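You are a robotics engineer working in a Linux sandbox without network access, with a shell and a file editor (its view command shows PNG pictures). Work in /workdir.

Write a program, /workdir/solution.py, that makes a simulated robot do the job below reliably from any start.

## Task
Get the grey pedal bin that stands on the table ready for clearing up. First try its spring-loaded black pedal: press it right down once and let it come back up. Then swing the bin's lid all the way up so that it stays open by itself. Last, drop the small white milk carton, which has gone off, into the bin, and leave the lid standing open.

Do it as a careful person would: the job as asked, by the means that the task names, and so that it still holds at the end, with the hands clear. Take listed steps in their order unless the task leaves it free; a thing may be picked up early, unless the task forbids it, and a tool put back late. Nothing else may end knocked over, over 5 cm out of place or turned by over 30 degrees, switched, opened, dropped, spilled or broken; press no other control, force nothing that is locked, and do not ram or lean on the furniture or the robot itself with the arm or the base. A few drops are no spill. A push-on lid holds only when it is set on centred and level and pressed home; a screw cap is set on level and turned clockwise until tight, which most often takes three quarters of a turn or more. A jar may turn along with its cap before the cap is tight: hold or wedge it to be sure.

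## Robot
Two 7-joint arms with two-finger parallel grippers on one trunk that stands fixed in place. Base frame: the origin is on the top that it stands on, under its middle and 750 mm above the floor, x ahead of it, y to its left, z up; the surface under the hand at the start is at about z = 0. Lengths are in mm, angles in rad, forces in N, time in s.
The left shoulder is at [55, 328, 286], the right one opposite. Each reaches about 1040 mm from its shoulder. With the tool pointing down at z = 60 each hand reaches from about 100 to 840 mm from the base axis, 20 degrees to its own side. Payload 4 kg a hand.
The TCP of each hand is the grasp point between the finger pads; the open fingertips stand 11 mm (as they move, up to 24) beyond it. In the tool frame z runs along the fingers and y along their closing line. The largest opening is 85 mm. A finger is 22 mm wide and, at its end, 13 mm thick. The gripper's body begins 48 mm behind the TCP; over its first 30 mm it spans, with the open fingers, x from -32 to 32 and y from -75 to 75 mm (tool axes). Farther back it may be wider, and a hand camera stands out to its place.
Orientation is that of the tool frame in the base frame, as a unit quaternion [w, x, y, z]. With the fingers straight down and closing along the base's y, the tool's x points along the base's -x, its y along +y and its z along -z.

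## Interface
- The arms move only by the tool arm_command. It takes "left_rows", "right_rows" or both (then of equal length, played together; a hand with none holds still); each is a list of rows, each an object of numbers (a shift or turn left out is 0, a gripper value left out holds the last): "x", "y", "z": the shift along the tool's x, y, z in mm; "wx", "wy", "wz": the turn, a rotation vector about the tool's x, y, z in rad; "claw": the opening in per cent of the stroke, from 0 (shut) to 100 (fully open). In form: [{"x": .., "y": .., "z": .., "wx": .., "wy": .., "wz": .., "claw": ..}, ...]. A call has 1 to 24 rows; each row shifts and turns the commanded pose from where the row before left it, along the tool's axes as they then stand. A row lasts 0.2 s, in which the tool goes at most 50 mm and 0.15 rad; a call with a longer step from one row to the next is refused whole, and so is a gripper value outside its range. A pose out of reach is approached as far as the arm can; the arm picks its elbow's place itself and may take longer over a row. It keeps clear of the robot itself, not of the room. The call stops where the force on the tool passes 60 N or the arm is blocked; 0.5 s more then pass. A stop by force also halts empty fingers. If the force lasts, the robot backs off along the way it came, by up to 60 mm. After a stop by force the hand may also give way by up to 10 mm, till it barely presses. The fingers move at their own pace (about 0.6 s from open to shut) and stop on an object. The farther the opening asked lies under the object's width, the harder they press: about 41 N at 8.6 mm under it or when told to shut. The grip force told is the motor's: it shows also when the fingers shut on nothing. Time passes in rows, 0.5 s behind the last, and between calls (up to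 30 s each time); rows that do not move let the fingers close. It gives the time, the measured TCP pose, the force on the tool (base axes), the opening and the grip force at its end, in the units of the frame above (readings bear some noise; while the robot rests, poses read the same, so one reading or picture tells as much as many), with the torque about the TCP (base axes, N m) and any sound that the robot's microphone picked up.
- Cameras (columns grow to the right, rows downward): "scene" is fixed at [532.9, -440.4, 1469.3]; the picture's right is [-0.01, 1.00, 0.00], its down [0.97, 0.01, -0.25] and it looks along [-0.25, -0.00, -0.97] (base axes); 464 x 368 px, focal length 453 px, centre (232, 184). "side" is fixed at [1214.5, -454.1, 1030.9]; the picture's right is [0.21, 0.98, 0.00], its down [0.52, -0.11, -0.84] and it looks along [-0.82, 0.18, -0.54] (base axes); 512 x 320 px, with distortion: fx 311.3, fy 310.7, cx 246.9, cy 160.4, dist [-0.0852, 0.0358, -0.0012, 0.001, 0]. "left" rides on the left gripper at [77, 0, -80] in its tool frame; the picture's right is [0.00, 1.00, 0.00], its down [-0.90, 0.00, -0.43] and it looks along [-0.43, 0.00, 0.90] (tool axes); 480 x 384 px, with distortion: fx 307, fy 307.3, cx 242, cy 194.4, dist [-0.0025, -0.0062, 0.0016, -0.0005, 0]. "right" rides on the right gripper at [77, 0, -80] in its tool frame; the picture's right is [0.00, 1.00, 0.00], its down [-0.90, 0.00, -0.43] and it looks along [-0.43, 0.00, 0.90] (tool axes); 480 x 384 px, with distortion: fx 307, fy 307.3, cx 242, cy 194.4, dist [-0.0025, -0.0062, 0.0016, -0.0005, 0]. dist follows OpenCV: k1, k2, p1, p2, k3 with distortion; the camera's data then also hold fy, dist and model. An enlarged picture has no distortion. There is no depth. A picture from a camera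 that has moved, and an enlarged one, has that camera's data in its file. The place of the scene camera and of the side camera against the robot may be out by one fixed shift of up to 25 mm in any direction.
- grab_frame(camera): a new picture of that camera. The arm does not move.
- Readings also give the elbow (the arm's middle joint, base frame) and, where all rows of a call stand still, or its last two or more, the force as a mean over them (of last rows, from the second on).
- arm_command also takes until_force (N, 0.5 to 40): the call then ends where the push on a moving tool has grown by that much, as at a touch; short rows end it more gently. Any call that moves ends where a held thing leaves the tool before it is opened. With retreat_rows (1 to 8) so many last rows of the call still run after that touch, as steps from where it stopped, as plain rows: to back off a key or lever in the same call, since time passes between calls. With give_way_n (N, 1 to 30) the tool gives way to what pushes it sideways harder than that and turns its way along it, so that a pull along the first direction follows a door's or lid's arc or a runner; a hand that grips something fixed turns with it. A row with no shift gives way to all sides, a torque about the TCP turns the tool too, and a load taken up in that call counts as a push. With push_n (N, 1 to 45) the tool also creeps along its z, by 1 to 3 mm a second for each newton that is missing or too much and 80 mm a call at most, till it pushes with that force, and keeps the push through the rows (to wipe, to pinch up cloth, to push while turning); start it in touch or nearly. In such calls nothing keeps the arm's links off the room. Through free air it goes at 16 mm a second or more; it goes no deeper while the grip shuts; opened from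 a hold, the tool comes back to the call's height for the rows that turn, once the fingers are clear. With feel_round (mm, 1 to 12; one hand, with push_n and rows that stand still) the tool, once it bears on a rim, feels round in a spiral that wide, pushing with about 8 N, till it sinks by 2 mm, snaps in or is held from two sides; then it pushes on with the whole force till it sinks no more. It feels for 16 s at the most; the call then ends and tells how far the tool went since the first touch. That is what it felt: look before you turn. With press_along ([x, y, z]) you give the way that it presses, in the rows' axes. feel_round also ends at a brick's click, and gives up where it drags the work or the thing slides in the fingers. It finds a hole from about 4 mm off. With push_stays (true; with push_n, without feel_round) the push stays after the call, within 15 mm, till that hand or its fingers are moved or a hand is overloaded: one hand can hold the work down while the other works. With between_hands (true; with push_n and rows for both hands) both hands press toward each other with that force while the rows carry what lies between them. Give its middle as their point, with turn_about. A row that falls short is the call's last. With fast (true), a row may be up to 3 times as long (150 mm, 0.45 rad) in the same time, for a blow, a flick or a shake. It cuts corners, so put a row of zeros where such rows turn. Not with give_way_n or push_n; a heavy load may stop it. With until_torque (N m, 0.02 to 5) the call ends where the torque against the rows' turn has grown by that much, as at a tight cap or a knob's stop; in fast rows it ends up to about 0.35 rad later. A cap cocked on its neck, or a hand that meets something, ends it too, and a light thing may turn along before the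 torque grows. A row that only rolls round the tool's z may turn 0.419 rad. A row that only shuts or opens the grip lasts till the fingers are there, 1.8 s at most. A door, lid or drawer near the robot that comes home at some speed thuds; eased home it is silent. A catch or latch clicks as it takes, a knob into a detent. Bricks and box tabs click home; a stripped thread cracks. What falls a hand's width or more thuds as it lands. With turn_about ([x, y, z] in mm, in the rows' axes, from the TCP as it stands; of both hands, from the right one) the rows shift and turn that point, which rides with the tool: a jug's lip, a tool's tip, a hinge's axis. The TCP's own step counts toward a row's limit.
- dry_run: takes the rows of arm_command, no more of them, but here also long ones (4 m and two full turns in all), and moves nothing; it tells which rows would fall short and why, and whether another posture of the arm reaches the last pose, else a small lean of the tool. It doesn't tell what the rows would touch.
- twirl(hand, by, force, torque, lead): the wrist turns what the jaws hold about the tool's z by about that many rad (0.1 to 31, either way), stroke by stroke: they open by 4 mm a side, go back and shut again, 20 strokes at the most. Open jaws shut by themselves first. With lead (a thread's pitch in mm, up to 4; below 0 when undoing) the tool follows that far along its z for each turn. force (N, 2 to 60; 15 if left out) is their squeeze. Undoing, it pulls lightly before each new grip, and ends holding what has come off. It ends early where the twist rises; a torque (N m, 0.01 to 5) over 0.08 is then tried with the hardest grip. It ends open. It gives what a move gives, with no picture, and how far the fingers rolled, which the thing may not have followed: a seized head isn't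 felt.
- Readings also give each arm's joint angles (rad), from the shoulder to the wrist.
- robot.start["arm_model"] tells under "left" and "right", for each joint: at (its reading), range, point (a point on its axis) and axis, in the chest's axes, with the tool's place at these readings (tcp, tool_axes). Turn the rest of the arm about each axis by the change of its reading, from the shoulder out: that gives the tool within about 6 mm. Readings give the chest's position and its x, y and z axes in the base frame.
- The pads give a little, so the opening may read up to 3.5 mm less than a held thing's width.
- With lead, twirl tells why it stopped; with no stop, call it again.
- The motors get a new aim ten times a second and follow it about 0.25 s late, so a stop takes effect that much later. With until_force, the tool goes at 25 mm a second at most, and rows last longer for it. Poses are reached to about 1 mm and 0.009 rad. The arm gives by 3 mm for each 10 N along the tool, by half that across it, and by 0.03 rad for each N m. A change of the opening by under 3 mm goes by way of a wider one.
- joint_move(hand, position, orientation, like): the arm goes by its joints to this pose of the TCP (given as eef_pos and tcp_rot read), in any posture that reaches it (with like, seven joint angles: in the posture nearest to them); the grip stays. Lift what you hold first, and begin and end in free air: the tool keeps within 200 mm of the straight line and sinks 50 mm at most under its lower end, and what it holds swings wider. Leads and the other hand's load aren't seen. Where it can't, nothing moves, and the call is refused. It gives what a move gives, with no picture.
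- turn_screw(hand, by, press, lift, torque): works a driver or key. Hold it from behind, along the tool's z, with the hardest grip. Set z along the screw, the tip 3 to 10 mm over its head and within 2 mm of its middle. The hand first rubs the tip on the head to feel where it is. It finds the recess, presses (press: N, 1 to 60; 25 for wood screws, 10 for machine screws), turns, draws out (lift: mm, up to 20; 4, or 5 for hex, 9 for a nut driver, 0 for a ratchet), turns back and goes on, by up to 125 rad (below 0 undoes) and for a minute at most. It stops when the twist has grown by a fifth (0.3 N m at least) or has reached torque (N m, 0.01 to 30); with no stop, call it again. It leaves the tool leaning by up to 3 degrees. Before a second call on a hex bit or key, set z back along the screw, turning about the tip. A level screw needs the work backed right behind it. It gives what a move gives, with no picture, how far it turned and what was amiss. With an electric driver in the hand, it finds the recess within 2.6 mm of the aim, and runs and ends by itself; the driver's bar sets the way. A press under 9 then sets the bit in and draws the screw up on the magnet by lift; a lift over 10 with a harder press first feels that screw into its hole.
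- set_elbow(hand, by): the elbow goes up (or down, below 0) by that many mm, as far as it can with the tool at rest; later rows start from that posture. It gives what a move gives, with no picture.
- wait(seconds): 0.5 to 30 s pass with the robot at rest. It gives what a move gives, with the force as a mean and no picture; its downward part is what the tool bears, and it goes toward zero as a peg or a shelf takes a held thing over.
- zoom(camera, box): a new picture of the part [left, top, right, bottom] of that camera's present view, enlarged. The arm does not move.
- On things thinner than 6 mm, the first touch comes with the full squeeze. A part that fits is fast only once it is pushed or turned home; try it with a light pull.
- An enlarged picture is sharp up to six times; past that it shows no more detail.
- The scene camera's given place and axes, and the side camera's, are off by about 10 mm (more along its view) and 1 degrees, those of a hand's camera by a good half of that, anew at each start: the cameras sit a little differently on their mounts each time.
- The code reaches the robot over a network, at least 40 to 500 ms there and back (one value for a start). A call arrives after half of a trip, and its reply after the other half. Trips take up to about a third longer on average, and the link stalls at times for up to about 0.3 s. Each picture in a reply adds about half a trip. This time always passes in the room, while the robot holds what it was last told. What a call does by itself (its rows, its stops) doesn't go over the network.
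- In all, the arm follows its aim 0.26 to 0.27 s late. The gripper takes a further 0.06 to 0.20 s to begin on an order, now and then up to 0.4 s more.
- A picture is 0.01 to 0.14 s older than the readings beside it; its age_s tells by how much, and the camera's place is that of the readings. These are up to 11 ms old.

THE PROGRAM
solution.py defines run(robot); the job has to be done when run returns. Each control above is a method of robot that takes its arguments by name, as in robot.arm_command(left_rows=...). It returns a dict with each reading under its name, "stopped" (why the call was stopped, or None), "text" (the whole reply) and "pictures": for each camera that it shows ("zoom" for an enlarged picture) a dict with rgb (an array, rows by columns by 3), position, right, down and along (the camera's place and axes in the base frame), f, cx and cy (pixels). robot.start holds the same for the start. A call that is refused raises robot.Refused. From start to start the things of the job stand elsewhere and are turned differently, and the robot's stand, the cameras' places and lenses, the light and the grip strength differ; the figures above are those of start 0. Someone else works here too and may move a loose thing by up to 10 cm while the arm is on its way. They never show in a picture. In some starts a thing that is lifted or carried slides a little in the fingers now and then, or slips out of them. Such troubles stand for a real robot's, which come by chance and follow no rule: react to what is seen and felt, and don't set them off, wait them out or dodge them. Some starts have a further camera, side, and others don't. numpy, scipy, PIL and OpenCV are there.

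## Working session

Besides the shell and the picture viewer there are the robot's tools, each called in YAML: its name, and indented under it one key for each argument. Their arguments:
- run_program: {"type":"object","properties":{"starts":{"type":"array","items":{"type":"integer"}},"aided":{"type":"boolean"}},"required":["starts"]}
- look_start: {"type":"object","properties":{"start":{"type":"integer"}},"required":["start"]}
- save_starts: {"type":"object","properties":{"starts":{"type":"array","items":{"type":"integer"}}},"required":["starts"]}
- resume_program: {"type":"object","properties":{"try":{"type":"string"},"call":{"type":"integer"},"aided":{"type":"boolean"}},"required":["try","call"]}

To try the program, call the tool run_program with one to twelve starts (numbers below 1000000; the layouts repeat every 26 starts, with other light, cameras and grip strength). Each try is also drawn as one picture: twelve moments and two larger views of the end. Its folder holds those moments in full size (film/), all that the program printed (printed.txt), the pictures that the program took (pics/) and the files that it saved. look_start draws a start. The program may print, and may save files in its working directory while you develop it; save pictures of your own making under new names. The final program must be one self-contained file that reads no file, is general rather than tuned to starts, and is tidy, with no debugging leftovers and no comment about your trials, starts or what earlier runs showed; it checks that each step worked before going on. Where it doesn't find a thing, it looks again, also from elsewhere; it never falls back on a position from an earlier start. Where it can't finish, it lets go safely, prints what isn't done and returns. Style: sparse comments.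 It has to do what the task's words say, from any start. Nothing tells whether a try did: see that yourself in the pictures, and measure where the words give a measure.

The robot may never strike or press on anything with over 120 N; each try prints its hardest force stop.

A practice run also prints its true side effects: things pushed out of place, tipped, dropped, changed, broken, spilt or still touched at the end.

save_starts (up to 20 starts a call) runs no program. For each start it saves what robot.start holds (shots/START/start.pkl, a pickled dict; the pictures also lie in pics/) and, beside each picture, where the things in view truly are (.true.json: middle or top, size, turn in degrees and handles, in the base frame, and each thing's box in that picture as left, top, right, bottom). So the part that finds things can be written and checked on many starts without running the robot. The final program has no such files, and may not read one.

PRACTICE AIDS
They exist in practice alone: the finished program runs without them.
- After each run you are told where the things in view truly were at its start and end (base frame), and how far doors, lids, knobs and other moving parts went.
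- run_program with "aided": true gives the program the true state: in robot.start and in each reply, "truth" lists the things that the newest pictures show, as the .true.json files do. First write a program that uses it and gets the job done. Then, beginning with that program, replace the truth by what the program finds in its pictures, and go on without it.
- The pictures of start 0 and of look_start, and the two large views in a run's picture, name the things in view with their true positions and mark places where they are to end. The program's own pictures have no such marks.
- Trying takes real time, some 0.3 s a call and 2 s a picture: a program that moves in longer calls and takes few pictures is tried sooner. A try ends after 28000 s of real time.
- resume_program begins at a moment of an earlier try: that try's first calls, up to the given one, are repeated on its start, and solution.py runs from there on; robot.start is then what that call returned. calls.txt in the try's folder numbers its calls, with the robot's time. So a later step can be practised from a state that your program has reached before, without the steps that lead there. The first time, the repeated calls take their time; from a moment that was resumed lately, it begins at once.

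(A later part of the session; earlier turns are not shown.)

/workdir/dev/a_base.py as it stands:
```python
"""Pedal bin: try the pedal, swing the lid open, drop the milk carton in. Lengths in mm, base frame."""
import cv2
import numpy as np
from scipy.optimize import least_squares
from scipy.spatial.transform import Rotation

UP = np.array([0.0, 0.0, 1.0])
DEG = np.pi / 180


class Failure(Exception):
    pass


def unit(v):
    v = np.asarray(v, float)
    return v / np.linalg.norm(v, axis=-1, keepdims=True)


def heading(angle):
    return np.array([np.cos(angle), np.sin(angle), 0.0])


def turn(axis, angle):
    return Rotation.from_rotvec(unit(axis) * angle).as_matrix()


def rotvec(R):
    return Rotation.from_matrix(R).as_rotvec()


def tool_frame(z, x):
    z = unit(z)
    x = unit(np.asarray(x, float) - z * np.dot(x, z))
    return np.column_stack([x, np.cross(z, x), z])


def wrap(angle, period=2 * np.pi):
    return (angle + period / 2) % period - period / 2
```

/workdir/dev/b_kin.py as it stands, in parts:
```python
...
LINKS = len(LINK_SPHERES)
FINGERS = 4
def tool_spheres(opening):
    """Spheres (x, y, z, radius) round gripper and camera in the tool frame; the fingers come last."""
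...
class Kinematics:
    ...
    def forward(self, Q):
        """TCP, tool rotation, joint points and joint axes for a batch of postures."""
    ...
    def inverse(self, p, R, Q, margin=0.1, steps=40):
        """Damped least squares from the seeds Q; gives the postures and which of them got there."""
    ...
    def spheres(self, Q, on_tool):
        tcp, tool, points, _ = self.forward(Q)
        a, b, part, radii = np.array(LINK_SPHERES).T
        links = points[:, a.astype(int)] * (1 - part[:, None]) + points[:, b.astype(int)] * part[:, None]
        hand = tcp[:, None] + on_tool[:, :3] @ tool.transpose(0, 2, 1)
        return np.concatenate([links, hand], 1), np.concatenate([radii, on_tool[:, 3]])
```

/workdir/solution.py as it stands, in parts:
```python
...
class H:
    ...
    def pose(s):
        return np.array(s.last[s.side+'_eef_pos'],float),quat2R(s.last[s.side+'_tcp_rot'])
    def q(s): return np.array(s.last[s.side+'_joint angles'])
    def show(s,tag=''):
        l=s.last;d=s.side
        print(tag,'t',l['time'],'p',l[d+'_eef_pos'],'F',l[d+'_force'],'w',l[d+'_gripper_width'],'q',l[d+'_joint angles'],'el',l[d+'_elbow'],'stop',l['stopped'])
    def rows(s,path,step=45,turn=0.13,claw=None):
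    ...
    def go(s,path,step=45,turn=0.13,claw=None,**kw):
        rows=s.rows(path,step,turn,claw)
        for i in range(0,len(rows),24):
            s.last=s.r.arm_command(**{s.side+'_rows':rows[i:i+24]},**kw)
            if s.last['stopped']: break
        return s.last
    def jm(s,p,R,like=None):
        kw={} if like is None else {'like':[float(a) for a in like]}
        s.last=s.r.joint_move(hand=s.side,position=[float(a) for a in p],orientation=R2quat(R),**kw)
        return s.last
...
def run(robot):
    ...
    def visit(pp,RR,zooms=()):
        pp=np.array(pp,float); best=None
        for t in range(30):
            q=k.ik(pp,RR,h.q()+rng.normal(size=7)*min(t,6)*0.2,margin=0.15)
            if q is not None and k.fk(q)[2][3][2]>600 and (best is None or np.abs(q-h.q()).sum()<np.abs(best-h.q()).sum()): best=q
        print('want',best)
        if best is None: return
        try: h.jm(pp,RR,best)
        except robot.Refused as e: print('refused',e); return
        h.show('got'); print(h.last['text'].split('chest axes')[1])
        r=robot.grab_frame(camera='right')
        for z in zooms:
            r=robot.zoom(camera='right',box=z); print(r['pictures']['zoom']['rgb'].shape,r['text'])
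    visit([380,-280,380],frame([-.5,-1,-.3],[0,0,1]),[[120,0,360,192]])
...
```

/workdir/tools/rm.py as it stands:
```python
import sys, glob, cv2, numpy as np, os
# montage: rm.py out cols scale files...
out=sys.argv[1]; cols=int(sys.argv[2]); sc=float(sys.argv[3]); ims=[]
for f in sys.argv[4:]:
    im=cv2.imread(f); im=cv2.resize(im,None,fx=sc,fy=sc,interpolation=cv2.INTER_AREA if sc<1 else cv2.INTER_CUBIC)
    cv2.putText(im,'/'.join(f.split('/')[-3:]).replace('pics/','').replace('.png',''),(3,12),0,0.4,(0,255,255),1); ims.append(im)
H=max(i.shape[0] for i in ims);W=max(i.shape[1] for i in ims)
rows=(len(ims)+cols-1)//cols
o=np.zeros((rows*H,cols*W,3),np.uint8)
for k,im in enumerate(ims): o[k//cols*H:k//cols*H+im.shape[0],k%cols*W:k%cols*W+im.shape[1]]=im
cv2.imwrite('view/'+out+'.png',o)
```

View /workdir/view/a.png

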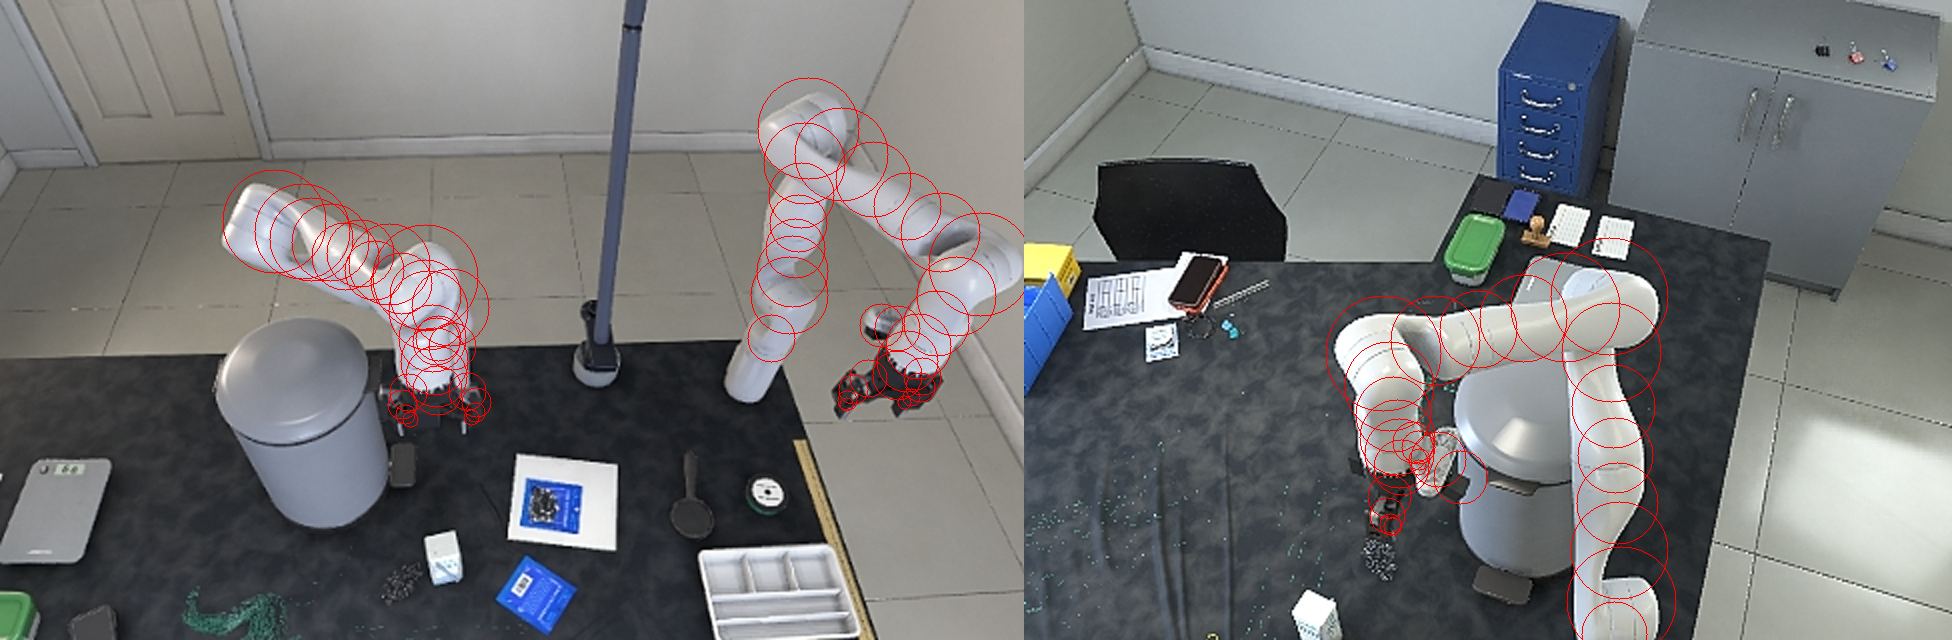

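```bash
cd /workdir; cat > dev/c_world.py <<'E'


# ---------------------------------------------------------------- things and free space

BIN_RADIUS, BIN_HEIGHT, LID_TOP = 125.0, 345.0, 380.0
HINGE = np.array([-125.0, 0.0, 349.0])
LID_OPEN = 94 * DEG
CLUTTER = 40.0


class Bin:
    """The bin's frame has its origin under the middle, x toward the pedal and z up."""

    def __init__(self, x, y, yaw):
        self.centre, self.yaw, self.R = np.array([x, y, 0.0]), yaw, turn(UP, yaw)
        self.front = self.R[:, 0]

    def point(self, local):
        return self.centre + np.asarray(local, float) @ self.R.T

    def local(self, points):
        return (points - self.centre) @ self.R

    def on_lid(self, local, angle):
        return self.point(HINGE + (np.asarray(local, float) - HINGE) @ turn([0, -1, 0], angle).T)


def cylinder_gap(radial, z, radius, bottom, top):
    a, b = radial - radius, np.maximum(z - top, bottom - z)
    return np.hypot(np.maximum(a, 0), np.maximum(b, 0)) + np.minimum(np.maximum(a, b), 0)


class Room:
    def __init__(self):
        self.bin = None
        self.lid = 0.0
        self.carton = None

    def bin_gap(self, C, lid):
        L = self.bin.local(C)
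        wall = cylinder_gap(np.abs(np.hypot(L[..., 0], L[..., 1]) - 119), L[..., 2], 8, 0, BIN_HEIGHT + 2)
        x, z = L[..., 0] - HINGE[0], L[..., 2] - HINGE[2]
        x, z = x * np.cos(lid) + z * np.sin(lid) + HINGE[0], z * np.cos(lid) - x * np.sin(lid) + HINGE[2]
        disc = cylinder_gap(np.hypot(x, L[..., 1]), z, BIN_RADIUS + 3, BIN_HEIGHT, LID_TOP)
        tab = cylinder_gap(np.hypot(x - 112, L[..., 1]), z, 45, BIN_HEIGHT, BIN_HEIGHT + 12)
        return np.minimum(wall, np.minimum(disc, tab))

    def gaps(self, C, radii, lid=None, carton=True):
        """Free distance of each sphere."""
        gap = C[..., 2] - np.where(np.arange(len(radii)) < LINKS + 5, CLUTTER, 0)
        mast = np.hypot(C[..., 0], C[..., 1])
        gap = np.minimum(gap, cylinder_gap(mast, C[..., 2], 55, 0, 1200))
        if self.bin is None:
            own = np.hypot(C[..., 0] - 60, np.abs(C[..., 1]) - 330) < 130
            gap = np.minimum(gap, np.where(own, np.inf, C[..., 2] - LID_TOP))
        else:
            gap = np.minimum(gap, self.bin_gap(C, self.lid if lid is None else lid))
        if carton and self.carton is not None:
            d = C - self.carton
            gap = np.minimum(gap, cylinder_gap(np.hypot(d[..., 0], d[..., 1]), C[..., 2], 70, 0, 128))
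        return gap - radii
E
cat > dev/d_arm.py <<'E'


# ---------------------------------------------------------------- moving

class Rig:
    """The robot with its newest readings."""

    def __init__(self, robot):
        self.robot, self.now = robot, robot.start
        self.room = Room()
        self.rng = np.random.default_rng(0)
        self.arms = [Arm(self, "left"), Arm(self, "right")]
        self.arms[0].other, self.arms[1].other = self.arms[::-1]

    def call(self, name, **args):
        self.now = getattr(self.robot, name)(**args)
        return self.now["stopped"]


class Arm:
    def __init__(self, rig, side):
        self.rig, self.side, self.other = rig, side, None
        self.kin = Kinematics(rig.now, side)
        self.load = np.zeros((0, 4))

    def read(self, key):
        return np.array(self.rig.now[f"{self.side}_{key}"], float)

    @property
    def q(self):
        return self.read("joint angles")

    @property
    def p(self):
        return self.read("eef_pos")

    @property
    def R(self):
        return Rotation.from_quat(np.roll(self.read("tcp_rot"), -1)).as_matrix()

    @property
    def width(self):
        return float(self.read("gripper_width"))

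    def body(self, Q=None, opening=None):
        hand = tool_spheres(np.clip(self.width if opening is None else opening, 0, 85))
        return self.kin.spheres(self.q if Q is None else Q, np.vstack([hand[:-FINGERS], self.load, hand[-FINGERS:]]))

    def clearance(self, Q, opening=None, touching=False, **room):
        """Least free distance of each posture; with touching, the fingers are left out."""
        C, radii = self.body(Q, opening)
        gap = self.rig.room.gaps(C, radii, **room)
        gap[:, :2] = np.inf
        others, sizes = self.other.body()
        apart = np.linalg.norm(C[:, 2:, None] - others[0, :LINKS + 7], axis=-1) - sizes[:LINKS + 7]
        gap[:, 2:] = np.minimum(gap[:, 2:], apart.min(2) - radii[2:] - 20)
        trunk = np.concatenate([C[:, :1] * [1, 1, 0.4], C[:, :5]], 1)
        apart = np.linalg.norm(C[:, 12:, None] - trunk, axis=-1) - np.r_[50, radii[:5]]
        gap[:, 12:] = np.minimum(gap[:, 12:], apart.min(2) - radii[12:])
        return gap[:, :-FINGERS if touching else None].min(1)

    def postures(self, p, R, seeds=24, margin=0.12):
        """Postures that reach the given poses, with the index of the pose for each."""
        p, R = np.reshape(p, (-1, 3)), np.reshape(R, (-1, 3, 3))
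        index = np.repeat(np.arange(len(p)), seeds)
        Q = self.rig.rng.uniform(self.kin.low, self.kin.high, (len(index), 7)) * [1, 0.5, 1, 1, 1, 0.9, 1]
        Q[::seeds] = self.q
        Q[1::3] = self.q + self.rig.rng.normal(0, 0.6, Q[1::3].shape)
        Q, reached = self.kin.inverse(p[index], R[index], Q, margin)
        return Q[reached], index[reached]

    def route(self, goal, margin=25.0, lean=None, tries=500):
        """Free postures from here to the goal (RRT-connect, then shortened), or None."""
        start, rng = self.q, self.rig.rng
        ends = self.clearance(np.array([start, goal])) - 2

        def free_part(a, b):
            Q = np.linspace(a, b, int(np.abs(b - a).max() / 0.03) + 2)
            away = np.linalg.norm(Q[:, None] - [start, goal], axis=2)
            good = self.clearance(Q) >= np.minimum(margin, (ends + 40 * away).min(1))
            if lean is not None:
                good &= -self.kin.forward(Q)[1][:, 2, 2] > np.cos(lean)
            return (b, True) if good.all() else (Q[max(np.argmin(good) - 3, 0)], False)

        def grow(tree, target):
            k = int(np.argmin(np.linalg.norm(np.array([n[0] for n in tree]) - target, axis=1)))
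            node, arrived = free_part(tree[k][0], target)
            tree.append((node, tree[k]))
            return arrived

        def branch(node):
            return branch(node[1]) + [node[0]] if node else []

        trees = [[(start, None)], [(goal, None)]]
        joined = grow(trees[0], goal)
        for k in range(tries):
            if joined:
                break
            sample = start + (goal - start) * rng.random() + rng.normal(0, 0.3 + k / 150, 7)
            grow(trees[k % 2], np.clip(sample, self.kin.low + 0.1, self.kin.high - 0.1))
            joined = grow(trees[1 - k % 2], trees[k % 2][-1][0])
        if not joined:
            return None
        path = branch(trees[0][-1]) + branch(trees[1][-1])[-2::-1]
        for _ in range(3 if len(path) > 2 else 0):
            dense = [a + (b - a) * t for a, b in zip(path, path[1:]) for t in (0, 0.25, 0.5, 0.75)] + [goal]
            path, i = [dense[0]], 0
            while i < len(dense) - 1:
                i = next(j for j in range(len(dense) - 1, i, -1) if j == i + 1 or free_part(dense[i], dense[j])[1])
                path.append(dense[i])
        return path

    def hops(self, a, b):
        """Splits a joint move till the tool stays near the straight line."""
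        tcp = self.kin.forward(np.linspace(a, b, 9))[0]
        bulge = np.linalg.norm(tcp - np.linspace(tcp[0], tcp[-1], 9), axis=1).max()
        if bulge < 90 and min(tcp[0, 2], tcp[-1, 2]) - tcp[:, 2].min() < 25:
            return [b]
        return self.hops(a, (a + b) / 2) + self.hops((a + b) / 2, b)

    def travel(self, goal, **limits):
        """Goes to a posture through free air; tells whether it got there."""
        path = self.route(goal, **limits)
        if path is None:
            return False
        for q in [q for a, b in zip(path, path[1:]) for q in self.hops(a, b)]:
            tcp, tool, _, _ = self.kin.forward(q)
            try:
                stopped = self.rig.call("joint_move", hand=self.side, position=tcp[0].tolist(), like=q.tolist(),
                                        orientation=np.roll(Rotation.from_matrix(tool[0]).as_quat(), 1).tolist())
            except self.rig.robot.Refused as e:
                print("REFUSED", e, self.q, q)  # DEV
                return False
            if stopped or np.abs(self.q - q).max() > 0.25:
                print("OFF", stopped, self.q, q)  # DEV
                return False
        return True

    def follow(self, poses, step=30.0, **options):
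        """Straight moves of the tool through the poses; gives the reason for a stop, or None."""
        p, R, rows = self.p, self.R, []
        for goal, goal_R in poses:
            spin, shift = rotvec(R.T @ goal_R), goal - p
            n = int(max(np.linalg.norm(shift) / step, np.linalg.norm(spin) / 0.1)) + 1
            for _ in range(n):
                rows.append(dict(zip(("x", "y", "z", "wx", "wy", "wz"), (np.r_[R.T @ shift, spin] / n).tolist())))
                R = R @ Rotation.from_rotvec(spin / n).as_matrix()
            p = goal
        for k in range(0, len(rows), 24):
            stopped = self.rig.call("arm_command", **{f"{self.side}_rows": rows[k:k + 24]}, **options)
            if stopped:
                return stopped
        return None

    def shift(self, by, **options):
        return self.follow([(self.p + by, self.R)], **options)

    def grip(self, opening):
        self.rig.call("arm_command", **{f"{self.side}_rows": [{"claw": float(np.clip(opening / 0.85, 0, 100))}]})
E
cat > dev/x_dev.py <<'E'

np.set_printoptions(precision=2,suppress=True,linewidth=220)
def truth(rep,name):
    T=rep['truth']
    for t in (T if isinstance(T,list) else T['things']):
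        if t['name']==name: return t
def true_bin(rep):
    l=truth(rep,'pedal bin lid'); a=np.array(l['axis']); f=np.cross(UP,a); f/=np.linalg.norm(f)
    c=np.array(l['pivot'])+125*f
    return Bin(c[0],c[1],np.arctan2(f[1],f[0]))
def show(arm,tag=''):
    l=arm.rig.now; d=arm.side
    print(tag,'t',l['time'],'p',l[d+'_eef_pos'],'F',l[d+'_force'],'w',l[d+'_gripper_width'],'q',l[d+'_joint angles'],'stop',l['stopped'], '|', l['text'].split('chest axes')[1].split(']]')[1].strip()[:200])
CAM=np.array([77.,0,-80]); CAM_R=np.array([[0,1,0],[-0.902,0,-0.431],[-0.431,0,0.902]]).T
def view_pose(eye,target,roll):
    a=unit(np.array(target,float)-eye); d=-UP if abs(a[2])<0.98 else np.array([1.,0,0]); d=unit(d-a*(d@a)); d=turn(a,roll)@d
    R=np.column_stack([np.cross(d,a),d,a])@CAM_R.T
    R=Rotation.from_matrix(R).as_matrix()
    return eye-R@CAM,R
def goto_view(arm,eye,target,rolls=np.arange(-3,4)*0.5):
    ps=[view_pose(np.array(eye,float),target,r) for r in rolls]
    Q,i=arm.postures([p for p,R in ps],[R for p,R in ps])
    if not len(Q): print('no ik'); return False
    c=arm.clearance(Q); cost=np.abs(Q-arm.q).sum(1)+2*np.abs(np.array(rolls)[i])+100*(c<30)
    for k in np.argsort(cost)[:3]:
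        if c[k]>=30 and arm.travel(Q[k]): return True
    print('no view',c.max()); return False
E
cat > dev/e2.py <<'E'
def run(robot):
    rig=Rig(robot); b=rig.room.bin=true_bin(robot.start); m=np.array(truth(robot.start,'milk carton')['centre']); rig.room.carton=m
    L,R=rig.arms
    def shot(arm,eye,target,z=2):
        ok=goto_view(arm,eye,target); show(arm,'view %s'%ok)
        if ok: robot.zoom(camera=arm.side,box=[int(242-240/z),int(194-192/z),int(242+240/z),int(194+192/z)])
    shot(R,b.point([320,-100,620]),b.point([125,0,350]),3)
    shot(R,b.point([230,-330,400]),b.point([125,0,350]),3)
    shot(R,b.point([380,-200,380]),b.point([150,0,40]),3)
    shot(R,b.point([160,-400,200]),b.point([150,0,40]),3)
    for a in (0,90,180,270):
        arm=R if a!=180 and a!=90 else L
        if a==90: goto_view(R,[400,-400,600],[500,-400,0])
        if a==270: goto_view(L,[400,400,600],[500,400,0])
        shot(arm,m+heading((a+180+65)*DEG)*200+[0,0,280],m,2)
    shot(L,R.p+R.R@[330,0,-80],R.p+R.R@[30,0,-80],1.3)
    shot(L,R.p+R.R@[30,330,-80],R.p+R.R@[30,0,-80],1.3)
E
cat dev/a_base.py dev/b_kin.py dev/c_world.py dev/d_arm.py dev/x_dev.py dev/e2.py > solution.py
```

```text
(no output)
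```

run_program:
  starts: [9]
  aided: true

```text
start 9: the program crashed; ended at 0 s after 0 calls; force stops 0; side effects: bin lid was not taken as far as it goes; picture: runs/005_start9/film.png
truly, at the start (base frame, mm): pedal middle [250.0, -420.0, 39.0], turned to -0.0 degrees (shut 0.0, open 6.0); pedal bin lid middle [250.0, -569.0, 363.0], turned to -0.0 degrees (shut 0.0, open 94.0); milk carton middle [582.0, -9.0, 62.0], turned -161.0 degrees; spool of braid middle [330.0, 300.0, 11.0], turned -98.0 degrees; long wooden rule middle [410.0, 411.0, 2.0], turned 0.0 degrees; pedal bin middle [250.0, -570.0, 173.0], turned -180.0 degrees; sorting tray middle [530.0, 260.0, 18.0], turned -90.0 degrees; magnifying glass middle [320.0, 150.0, 9.0], turned -10.0 degrees; hook rig middle [555.0, -364.0, 0.0]; hook pouch middle [333.0, -131.0, 11.0]; hook rig middle [575.0, -353.0, 0.0]; empty pouch middle [505.0, -168.0, 2.0]
truly, at the end (base frame, mm): pedal middle [250.0, -420.0, 39.0], turned to -0.0 degrees (shut 0.0, open 6.0); pedal bin lid middle [250.0, -569.0, 363.0], turned to -0.0 degrees (shut 0.0, open 94.0); milk carton middle [582.0, -9.0, 62.0], turned -161.0 degrees; spool of braid middle [330.0, 300.0, 11.0], turned -98.0 degrees; long wooden rule middle [410.0, 411.0, 2.0], turned 0.0 degrees; pedal bin middle [250.0, -570.0, 173.0], turned -180.0 degrees; sorting tray middle [530.0, 260.0, 18.0], turned -90.0 degrees; magnifying glass middle [320.0, 150.0, 9.0], turned -10.0 degrees; hook rig middle [555.0, -364.0, 0.0]; hook pouch middle [333.0, -131.0, 11.0]; hook rig middle [575.0, -353.0, 0.0]; empty pouch middle [505.0, -168.0, 2.0]
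truly, parts that move: pedal turns from 0 (shut) to 6 (open) degrees: -0 at the start, -0 to -0 on the way, -0 at the end; pedal bin lid turns from 0 (shut) to 94 (open) degrees: -0 at the start, -0 to -0 on the way, -0 at the end
Traceback (most recent call last):
  File "solution.py", line 373, in run
    shot(R,b.point([320,-100,620]),b.point([125,0,350]),3)
    ~~~~^^^^^^^^^^^^^^^^^^^^^^^^^^^^^^^^^^^^^^^^^^^^^^^^^^
  File "solution.py", line 371, in shot
    ok=goto_view(arm,eye,target); show(arm,'view %s'%ok)
  File "solution.py", line 363, in goto_view
    c=arm.clearance(Q); cost=np.abs(Q-arm.q).sum(1)+2*np.abs(np.array(rolls)[i])+100*(c<30)
  File "solution.py", line 238, in clearance
    apart = np.linalg.norm(C[:, 12:, None] - trunk, axis=-1) - np.r_[50, radii[:5]]
                           ~~~~~~~~~~~~~~~~^~~~~~~
ValueError: operands could not be broadcast together with shapes (25,16,1,3) (25,6,3)
```

```bash
cd /workdir; sed -i 's/apart = np.linalg.norm(C\[:, 12:, None\] - trunk, axis=-1)/apart = np.linalg.norm(C[:, 12:, None] - trunk[:, None], axis=-1)/' dev/d_arm.py
cat > tools/mock.py <<'E'
# kinematic stand-in for the robot: catches crashes and planning failures offline
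import pickle, json, glob, sys, copy, numpy as np, time
from scipy.spatial.transform import Rotation
def load_truth(i):
    T={}
    for f in glob.glob(f'/workdir/shots/{i}/pics/*.true.json'):
        for t in json.load(open(f))['things']: T.setdefault(t['name'],t)
    return list(T.values())
class Mock:
    class Refused(Exception): pass
    def __init__(s,ns,i):
        s.start=pickle.load(open(f'/workdir/shots/{i}/start.pkl','rb')); s.start['truth']=load_truth(i)
        s.now={k:v for k,v in s.start.items() if k!='pictures'}; s.kin={d:ns['Kinematics'](s.start,d) for d in('left','right')}; s.calls=0; s.trace=[]
    def put(s,d,q):
        p,R,_,_=s.kin[d].forward(np.array(q)); s.now=dict(s.now); s.now[d+'_joint angles']=[round(float(a),3) for a in q]
        s.now[d+'_eef_pos']=p[0].round(1).tolist(); s.now[d+'_tcp_rot']=np.roll(Rotation.from_matrix(R[0]).as_quat(),1).tolist(); s.now['stopped']=None; s.trace.append((d,np.array(q)))
    def joint_move(s,hand,position,orientation,like):
        s.calls+=1; s.put(hand,like); return s.now
    def arm_command(s,left_rows=None,right_rows=None,**kw):
        s.calls+=1
        for d,rows in(('left',left_rows),('right',right_rows)):
            if not rows: continue
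            q=np.array(s.now[d+'_joint angles']); p,R,_,_=s.kin[d].forward(q); p,R=p[0],R[0]
            for r in rows:
                p=p+R@[r.get(k,0) for k in'xyz']; R=R@Rotation.from_rotvec([r.get('w'+k,0) for k in'xyz']).as_matrix()
                Q,ok=s.kin[d].inverse(p,R,q,0.0); q=Q[0]
                if not ok[0]: print('MOCK short')
                s.put(d,q)
                if 'claw' in r: s.now[d+'_gripper_width']=r['claw']*0.85
        return s.now
    def wait(s,seconds): return s.now
    def zoom(s,camera,box): return {'pictures':{'zoom':s.start['pictures'][camera]},'text':'','truth':s.start['truth']}
    def grab_frame(s,camera): return {'pictures':{camera:s.start['pictures'][camera]},'text':'','truth':s.start['truth']}
if __name__=='__main__':
    for i in sys.argv[1:]:
        ns={}; exec(compile(open('/workdir/solution.py').read(),'solution.py','exec'),ns)
        m=Mock(ns,int(i)); t=time.time(); ns['run'](m); print('calls',m.calls,'cpu',time.time()-t)
E
cat dev/a_base.py dev/b_kin.py dev/c_world.py dev/d_arm.py dev/x_dev.py dev/e2.py > solution.py; python3 tools/mock.py 9
```

```text
view True t 0.0 p [289.5, -291.5, 536.6] F [0.0, 0.4, 0.5] w 85.2 q [2.217, 0.363, 1.866, 1.431, 0.495, 1.922, -0.541] stop None | 
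no ik
view False t 0.0 p [289.5, -291.5, 536.6] F [0.0, 0.4, 0.5] w 85.2 q [2.217, 0.363, 1.866, 1.431, 0.495, 1.922, -0.541] stop None | 
view True t 0.0 p [390.9, -213.1, 288.9] F [0.0, 0.4, 0.5] w 85.2 q [1.324, 1.463, 1.985, 1.402, -0.411, 1.922, -0.559] stop None | 
no ik
view False t 0.0 p [390.9, -213.1, 288.9] F [0.0, 0.4, 0.5] w 85.2 q [1.324, 1.463, 1.985, 1.402, -0.411, 1.922, -0.559] stop None | 
view True t 0.0 p [511.3, -160.6, 235.9] F [0.0, 0.4, 0.5] w 85.2 q [0.617, 0.852, 1.317, 2.187, -1.667, 1.888, 2.54] stop None | 
no ik
view False t 0.0 p [373.4, 335.5, 390.3] F [-1.0, -0.1, -0.5] w 85.1 q [-1.861, -0.258, -1.452, 1.567, -0.257, 1.604, -2.738] stop None | 
view True t 0.0 p [609.8, 133.3, 254.7] F [-1.0, -0.1, -0.5] w 85.1 q [-0.665, 1.022, -1.377, 1.5, 0.452, 0.847, -0.138] stop None | 
view True t 0.0 p [439.7, 18.9, 254.8] F [0.0, 0.4, 0.5] w 85.2 q [1.699, 0.338, 0.827, 2.065, 0.81, 0.348, -0.47] stop None | 
view True t 0.0 p [433.3, 221.6, 367.0] F [-1.0, -0.1, -0.5] w 85.1 q [-1.065, 1.59, -1.767, 1.697, 0.029, 1.157, 1.376] stop None | 
no ik
view False t 0.0 p [433.3, 221.6, 367.0] F [-1.0, -0.1, -0.5] w 85.1 q [-1.065, 1.59, -1.767, 1.697, 0.029, 1.157, 1.376] stop None | 
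calls 14 cpu 2.727911949157715
```

```bash
cd /workdir; python3 - <<'E'
s=open('dev/x_dev.py').read()
i=s.index('def goto_view')
s=s[:i]+'''def goto_view(arm,eye,target,spread=70):
    rng=arm.rig.rng; n=200
    off=rng.normal(size=(n,3))*spread*rng.random((n,1)); rolls=rng.uniform(-np.pi,np.pi,n)
    ps=[view_pose(np.array(eye,float)+o,target,r) for o,r in zip(off,rolls)]
    Q,i=arm.postures([p for p,R in ps],[R for p,R in ps],seeds=4)
    if not len(Q): print('no ik'); return False
    c=arm.clearance(Q); cost=0.3*np.abs(Q-arm.q).sum(1)+np.abs(rolls[i])+np.linalg.norm(off[i],axis=1)/30+100*(c<35)
    for k in np.argsort(cost)[:3]:
        if c[k]>=35 and arm.travel(Q[k]): return True
    print('no view',c.max()); return False
'''
open('dev/x_dev.py','w').write(s)
E
cat > dev/e2.py <<'E'
def run(robot):
    rig=Rig(robot); b=rig.room.bin=true_bin(robot.start); m=np.array(truth(robot.start,'milk carton')['centre']); rig.room.carton=m
    L,R=rig.arms
    def shot(arm,eye,target,z=2):
        ok=goto_view(arm,eye,target); show(arm,'view %s'%ok)
        if ok: robot.zoom(camera=arm.side,box=[int(242-240/z),int(194-192/z),int(242+240/z),int(194+192/z)])
    if b.centre[1]<0:
        shot(R,b.point([320,-100,620]),b.point([125,0,350]),3)
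        shot(R,b.point([380,-200,380]),b.point([150,0,40]),3)
        shot(R,m+[-100,-200,200],m,2)
        shot(R,m+[-200,0,200],m,2)
        shot(R,m+[150,-120,250],m,2)
        goto_view(R,[400,-300,500],[500,-300,0])
        shot(L,m+[0,200,200],m,2)
        shot(L,R.p+R.R@[30,0,-80]+[0,330,0],R.p+R.R@[30,0,-80],1.3)
        shot(L,R.p+R.R@[30,0,-80]+[200,250,0],R.p+R.R@[30,0,-80],1.3)
    else:
        shot(L,b.point([140,-330,360]),b.point([125,0,350]),3)
        shot(L,b.point([160,-350,200]),b.point([150,0,40]),3)
        shot(L,b.point([-100,-330,480]),b.point([-125,0,340]),2)
        shot(L,b.point([0,-420,450]),b.point([0,0,200]),1)
E
cat dev/a_base.py dev/b_kin.py dev/c_world.py dev/d_arm.py dev/x_dev.py dev/e2.py > solution.py; python3 tools/mock.py 9 3 | cut -c1-70
```

```text
view True t 0.0 p [289.1, -307.1, 514.1] F [0.0, 0.4, 0.5] w 85.2 q [2
view True t 0.0 p [389.7, -203.2, 277.0] F [0.0, 0.4, 0.5] w 85.2 q [1
view True t 0.0 p [546.1, -156.8, 180.5] F [0.0, 0.4, 0.5] w 85.2 q [0
view True t 0.0 p [467.0, -42.3, 193.7] F [0.0, 0.4, 0.5] w 85.2 q [1.
view True t 0.0 p [647.8, -103.8, 243.2] F [0.0, 0.4, 0.5] w 85.2 q [0
view True t 0.0 p [580.5, 140.9, 166.0] F [-1.0, -0.1, -0.5] w 85.1 q 
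view True t 0.0 p [358.6, -94.8, 440.5] F [-1.0, -0.1, -0.5] w 85.1 q 
view True t 0.0 p [500.8, -158.5, 438.5] F [-1.0, -0.1, -0.5] w 85.1 q
calls 15 cpu 6.328252077102661
view True t 0.0 p [511.6, 445.2, 342.3] F [-0.4, 0.5, -0.8] w 85.1 q [
view True t 0.0 p [495.5, 409.6, 131.1] F [-0.4, 0.5, -0.8] w 85.1 q [
view True t 0.0 p [327.9, 616.0, 432.1] F [-0.4, 0.5, -0.8] w 85.1 q [
view True t 0.0 p [333.3, 460.7, 381.6] F [-0.4, 0.5, -0.8] w 85.1 q [
calls 5 cpu 2.4952735900878906
```

run_program:
  starts: [9,3]
  aided: true

```text
start 9: the program ran to its end; ended at 74 s after 24 calls; force stops 0; side effects: bin lid was not taken as far as it goes; picture: runs/006_start9/film.png
truly, at the start (base frame, mm): pedal middle [250.0, -420.0, 39.0], turned to -0.0 degrees (shut 0.0, open 6.0); pedal bin lid middle [250.0, -569.0, 363.0], turned to -0.0 degrees (shut 0.0, open 94.0); milk carton middle [582.0, -9.0, 62.0], turned -161.0 degrees; spool of braid middle [330.0, 300.0, 11.0], turned -98.0 degrees; long wooden rule middle [410.0, 411.0, 2.0], turned 0.0 degrees; pedal bin middle [250.0, -570.0, 173.0], turned -180.0 degrees; sorting tray middle [530.0, 260.0, 18.0], turned -90.0 degrees; magnifying glass middle [320.0, 150.0, 9.0], turned -10.0 degrees; hook rig middle [555.0, -364.0, 0.0]; hook pouch middle [333.0, -131.0, 11.0]; hook rig middle [575.0, -353.0, 0.0]; empty pouch middle [505.0, -168.0, 2.0]
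truly, at the end (base frame, mm): pedal middle [250.0, -420.0, 39.0], turned to -0.0 degrees (shut 0.0, open 6.0); pedal bin lid middle [250.0, -569.0, 363.0], turned to -0.0 degrees (shut 0.0, open 94.0); milk carton middle [582.0, -9.0, 62.0], turned -161.0 degrees; pedal bin middle [250.0, -570.0, 173.0], turned -180.0 degrees; hook rig middle [555.0, -364.0, 0.0]; hook pouch middle [333.0, -131.0, 11.0]; empty pouch middle [505.0, -168.0, 2.0]; hook rig middle [575.0, -353.0, 0.0]; foam board middle [320.0, -103.0, 3.0], turned -99.0 degrees
truly, parts that move: pedal turns from 0 (shut) to 6 (open) degrees: -0 at the start, -0 to -0 on the way, -0 at the end; pedal bin lid turns from 0 (shut) to 94 (open) degrees: -0 at the start, -0 to -0 on the way, -0 at the end
view True t 11.1 p [289.6, -307.0, 514.6] F [-0.6, 0.0, 1.1] w 85.2 q [2.012, 0.396, 1.698, 1.511, 0.524, 1.916, -1.025] stop None | 
view True t 19.6 p [389.2, -203.2, 276.4] F [-0.3, 0.2, 0.7] w 85.2 q [1.323, 1.306, 1.592, 1.325, -0.188, 1.909, -1.161] stop None | 
view True t 27.2 p [546.0, -157.1, 181.0] F [-0.7, -0.9, 1.1] w 85.2 q [0.096, 0.852, 0.489, 1.7, -1.326, 1.59, -2.934] stop None | 
view True t 33.8 p [466.7, -42.5, 194.1] F [0.2, -0.4, -0.3] w 85.2 q [1.377, 0.428, 1.037, 2.309, -1.96, 0.487, -2.916] stop None | 
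view True t 46.5 p [647.5, -104.3, 242.5] F [0.2, 0.0, 0.2] w 85.2 q [0.349, 0.84, 0.604, 1.051, -1.016, 1.548, 0.63] stop None | 
view True t 68.0 p [580.8, 141.0, 166.2] F [-0.7, -0.7, 0.4] w 85.1 q [-0.48, 1.026, -0.487, 1.567, -0.927, 1.087, 2.318] stop None | 
view True t 73.1 p [358.8, -95.0, 440.6] F [0.3, -0.7, -0.4] w 85.1 q [0.173, 0.705, -0.431, 2.314, -2.154, 1.679, 2.923] stop None | 
REFUSED it found no way there; nothing moved [ 0.17  0.7  -0.43  2.31 -2.15  1.68  2.92] [ 0.28  1.27 -0.47  0.74 -1.48  1.81  1.95]
REFUSED it found no way there; nothing moved [ 0.17  0.7  -0.43  2.31 -2.15  1.68  2.92] [ 0.3   1.17 -0.29  0.91 -1.62  1.85  2.  ]
REFUSED it found no way there; nothing moved [ 0.17  0.7  -0.43  2.31 -2.15  1.68  2.92] [ 0.34  1.24 -0.24  0.75 -1.68  1.91  1.95]
no view 232.57274962195464
view False t 73.1 p [358.8, -95.0, 440.6] F [0.3, -0.7, -0.4] w 85.1 q [0.173, 0.705, -0.431, 2.314, -2.154, 1.679, 2.923] stop None |

start 3: the program ran to its end; ended at 24 s after 12 calls; force stops 0; side effects: bin lid was not taken as far as it goes; picture: runs/006_start3/film.png
truly, at the start (base frame, mm): pedal middle [658.0, 615.0, 39.0], turned to -0.0 degrees (shut 0.0, open 6.0); pedal bin lid middle [552.0, 721.0, 363.0], turned to -0.0 degrees (shut 0.0, open 94.0); milk carton middle [663.0, 118.0, 63.0], turned 69.0 degrees; hook rig middle [430.0, 317.0, 0.0]; hook rig middle [406.0, 285.0, 0.0]; hook rig middle [437.0, 325.0, 0.0]; hook rig middle [475.0, 338.0, 0.0]; hook rig middle [482.0, 360.0, 0.0]; unsorted hook rig middle [302.0, -158.0, 0.0]
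truly, at the end (base frame, mm): pedal middle [658.0, 615.0, 39.0], turned to -0.0 degrees (shut 0.0, open 6.0); pedal bin lid middle [552.0, 721.0, 363.0], turned to -0.0 degrees (shut 0.0, open 94.0); milk carton middle [663.0, 118.0, 63.0], turned 69.0 degrees; single fishing line middle [404.0, 580.0, 0.0]; buried line of the bundle middle [260.0, 581.0, 0.0]; buried line of the bundle middle [260.0, 586.0, 0.0]; top line of the bundle middle [255.0, 587.0, 1.0]; buried line of the bundle middle [253.0, 591.0, 0.0]; buried line of the bundle middle [246.0, 591.0, 0.0]; top line of the bundle middle [245.0, 593.0, 1.0]; buried line of the bundle middle [243.0, 592.0, 1.0]; buried line of the bundle middle [239.0, 591.0, 1.0]; buried line of the bundle middle [241.0, 593.0, 0.0]; top line of the bundle middle [233.0, 594.0, 1.0]; buried line of the bundle middle [236.0, 597.0, 1.0]; buried line of the bundle middle [236.0, 598.0, 1.0]
truly, parts that move: pedal turns from 0 (shut) to 6 (open) degrees: -0 at the start, -0 to -0 on the way, -0 at the end; pedal bin lid turns from 0 (shut) to 94 (open) degrees: -0 at the start, -0 to -0 on the way, -0 at the end
REFUSED it found no way there; nothing moved [ 1.9  -0.58  1.16  1.62  0.54  1.75  2.44] [1.17 0.98 1.07 2.07 1.18 0.99 2.53]
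view True t 7.3 p [511.5, 445.2, 342.5] F [0.5, -0.6, 0.6] w 85.1 q [1.178, 1.129, 1.157, 2.082, 1.147, 0.862, 2.578] stop None | 
view True t 10.2 p [480.9, 411.8, 132.0] F [0.8, 0.2, -0.2] w 85.1 q [1.21, 1.389, 0.768, 2.243, 1.351, 0.7, 2.59] stop None | 
view True t 17.2 p [330.3, 617.9, 434.0] F [-0.7, -0.3, -0.4] w 85.1 q [0.883, -0.293, 0.705, 2.344, 1.506, 1.431, 2.908] stop None | 
OFF None [0.89 0.03 0.17 2.42 1.14 1.56 2.92] [ 0.64  0.03 -0.09  2.41  1.14  1.57  2.92]
OFF None [0.89 0.03 0.17 2.42 1.14 1.56 2.92] [ 0.64  0.03 -0.09  2.41  1.14  1.57  2.92]
OFF None [0.87 0.   0.19 2.35 1.11 1.56 2.89] [ 1.14 -0.01  0.47  2.35  1.12  1.56  2.89]
no view 182.35784225762382
view False t 24.2 p [336.7, 462.3, 385.9] F [-0.3, 0.7, 0.8] w 85.1 q [0.866, 0.002, 0.19, 2.346, 1.112, 1.559, 2.89] stop None |
```

```bash
cd /workdir; python3 tools/rm.py a 4 1 $(ls runs/006_start9/pics/*zoom.png runs/006_start3/pics/*zoom.png); cat runs/006_start3/calls.txt
```

```text
1 5.7 s joint_move
2 7.3 s joint_move
3 7.5 s zoom
4 10.2 s joint_move
5 10.4 s zoom
6 14.2 s joint_move
7 17.2 s joint_move
8 17.3 s zoom
9 21.1 s joint_move
10 22.7 s joint_move
11 24.2 s joint_move
```

View /workdir/view/a.png

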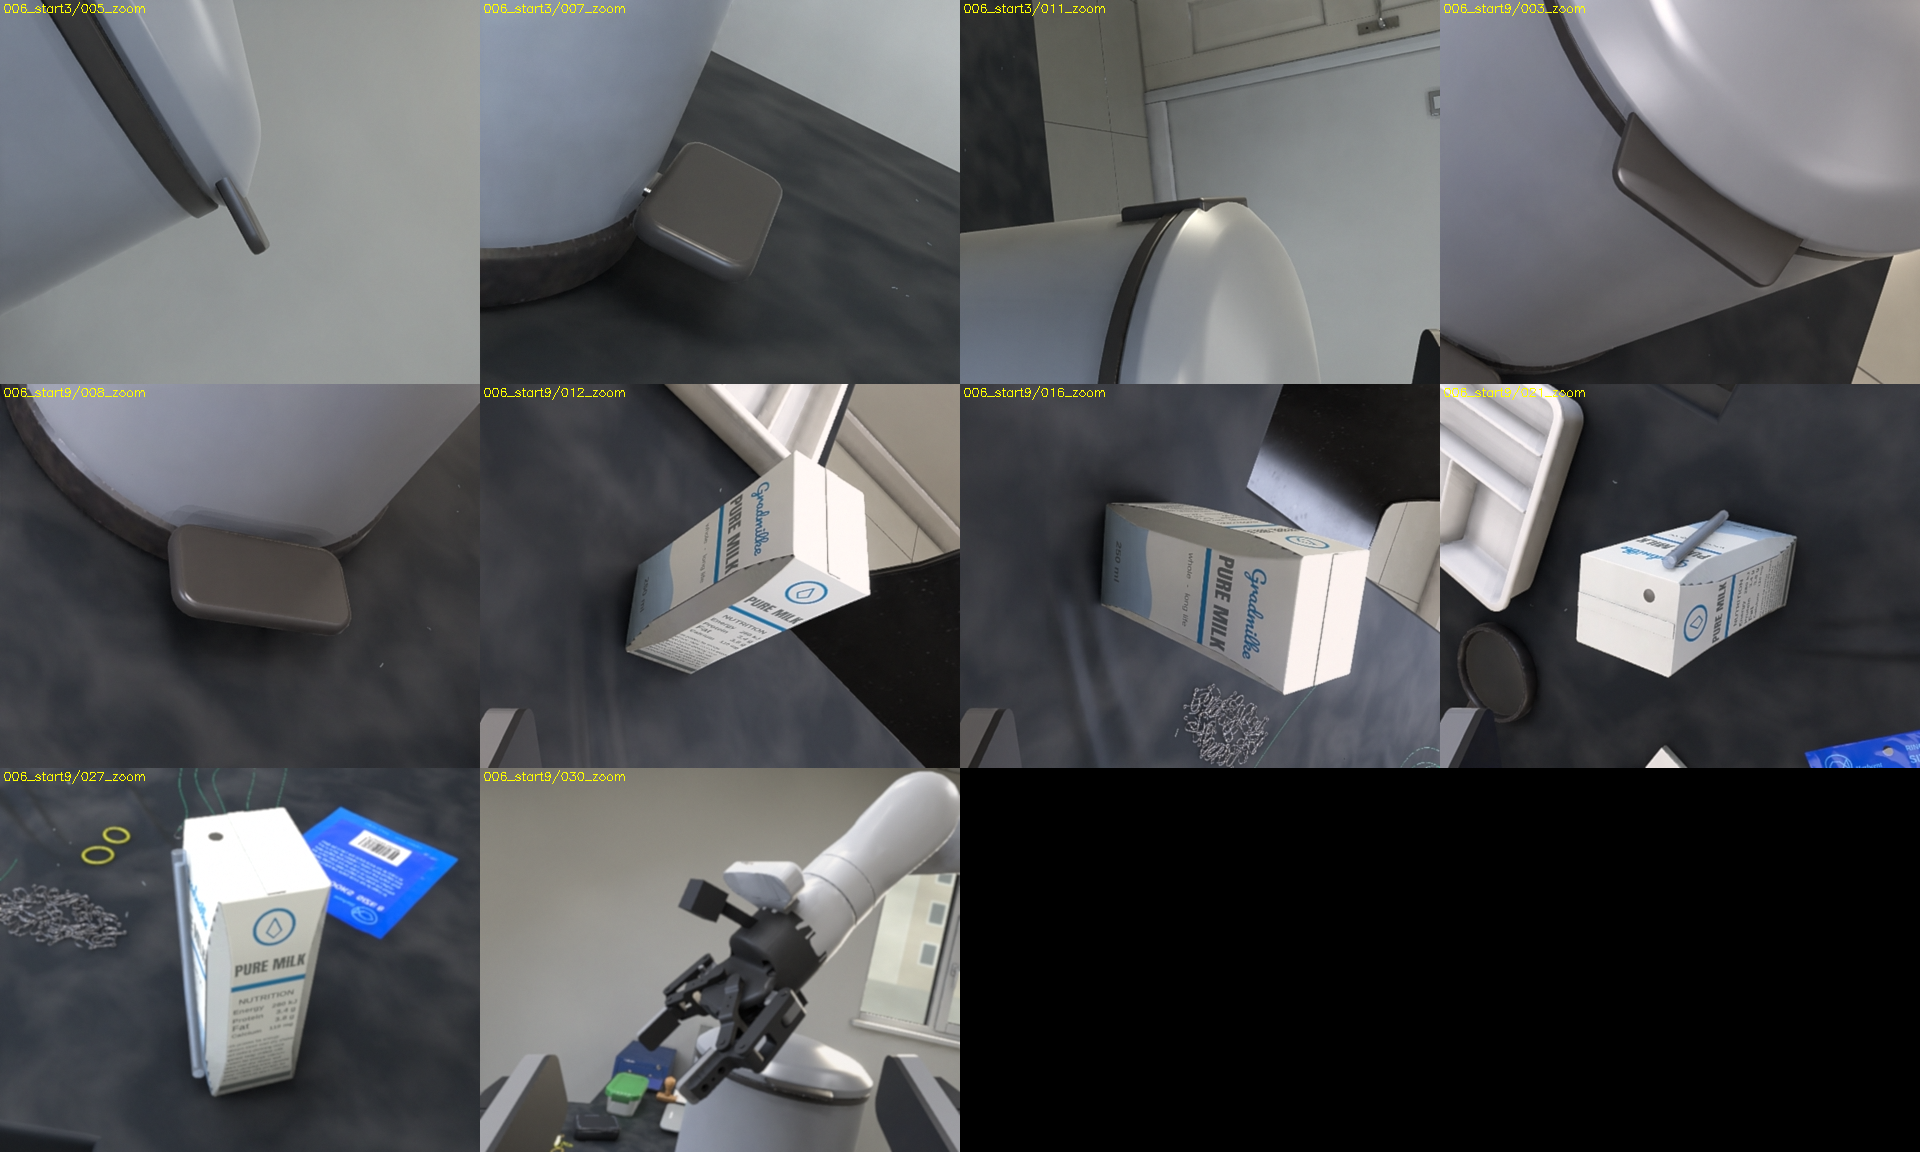

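```bash
cd /workdir; cat > tools/common.py <<'E'
import pickle, json, glob, sys, os, time
for f in ('a_base','b_kin','c_world','d_arm','x_dev'): exec(open(f'/workdir/dev/{f}.py').read())
def loadpic(path):
    j=json.load(open(path.replace('.png','.json')))
    p={k:(np.array(v,float) if isinstance(v,list) else v) for k,v in j.items()}
    p['rgb']=cv2.imread(path)[:,:,::-1].copy(); return p
def proj(pic,X):
    d=X-pic['position']; c=np.stack([d@pic['right'],d@pic['down'],d@pic['along']],-1)
    x,y=c[...,0]/c[...,2],c[...,1]/c[...,2]
    if 'dist' in pic:
        k1,k2,p1,p2,k3=pic['dist']; r=x*x+y*y; g=1+k1*r+k2*r*r+k3*r**3
        x,y=x*g+2*p1*x*y+p2*(r+2*x*x),y*g+p1*(r+2*y*y)+2*p2*x*y
    return np.stack([pic['f']*x+pic['cx'],pic.get('fy',pic['f'])*y+pic['cy']],-1)
BA=Bin(250,-570,np.pi/2); BB=Bin(551.7,721.3,-np.pi/4)
def tile(ims,cols):
    H=max(i.shape[0] for i in ims);W=max(i.shape[1] for i in ims); rows=(len(ims)+cols-1)//cols
    o=np.zeros((rows*H,cols*W,3),np.uint8)
    for k,im in enumerate(ims): o[k//cols*H:k//cols*H+im.shape[0],k%cols*W:k%cols*W+im.shape[1]]=im
    return o
E
cat > /tmp/t.py <<'E'
exec(open('tools/common.py').read())
def circ(r,z): a=np.linspace(0,2*np.pi,200); return np.c_[r*np.cos(a),r*np.sin(a),z+0*a]
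def rect(x0,x1,w,z): return np.array([[x0,-w,z],[x1,-w,z],[x1,w,z],[x0,w,z],[x0,-w,z]])
M=[circ(127,335),circ(127,345),circ(128,20),circ(128,0),circ(105,372),rect(120,148,40,353),rect(120,148,40,348),rect(127,173,40,44),rect(127,173,40,34),np.array([[-130,-40,310],[-130,40,310],[-130,40,360],[-130,-40,360],[-130,-40,310]])]
ims=[]
for f,b in [('runs/006_start3/pics/005_zoom.png',BB),('runs/006_start3/pics/007_zoom.png',BB),('runs/006_start3/pics/011_zoom.png',BB),('runs/006_start9/pics/003_zoom.png',BA),('runs/006_start9/pics/008_zoom.png',BA),('runs/004_start0/pics/006_zoom.png',BA)]:
    p=loadpic(f); im=cv2.resize(p['rgb'][:,:480,::-1],None,fx=1.3,fy=1.3)
    print(b.local(p['position']),p['f'])
    for m in M: cv2.polylines(im,[(proj(p,b.point(m))*1.3*16).astype(np.int32)],False,(0,0,255),1,cv2.LINE_AA,4)
    ims.append(im)
cv2.imwrite('view/a.png',tile(ims,3))
E
python3 /tmp/t.py
```

```text
[ 141.14 -329.65  361.9 ] 919.6
[ 154.5  -350.65  205.8 ] 919.6
[-115.4  -325.41  479.4 ] 612.6
[290.4 -88.4 610.2] 919.6
[ 395.  -187.5  372.3] 919.6
[ 115.9 -964.5 1030.9] 743.8
```

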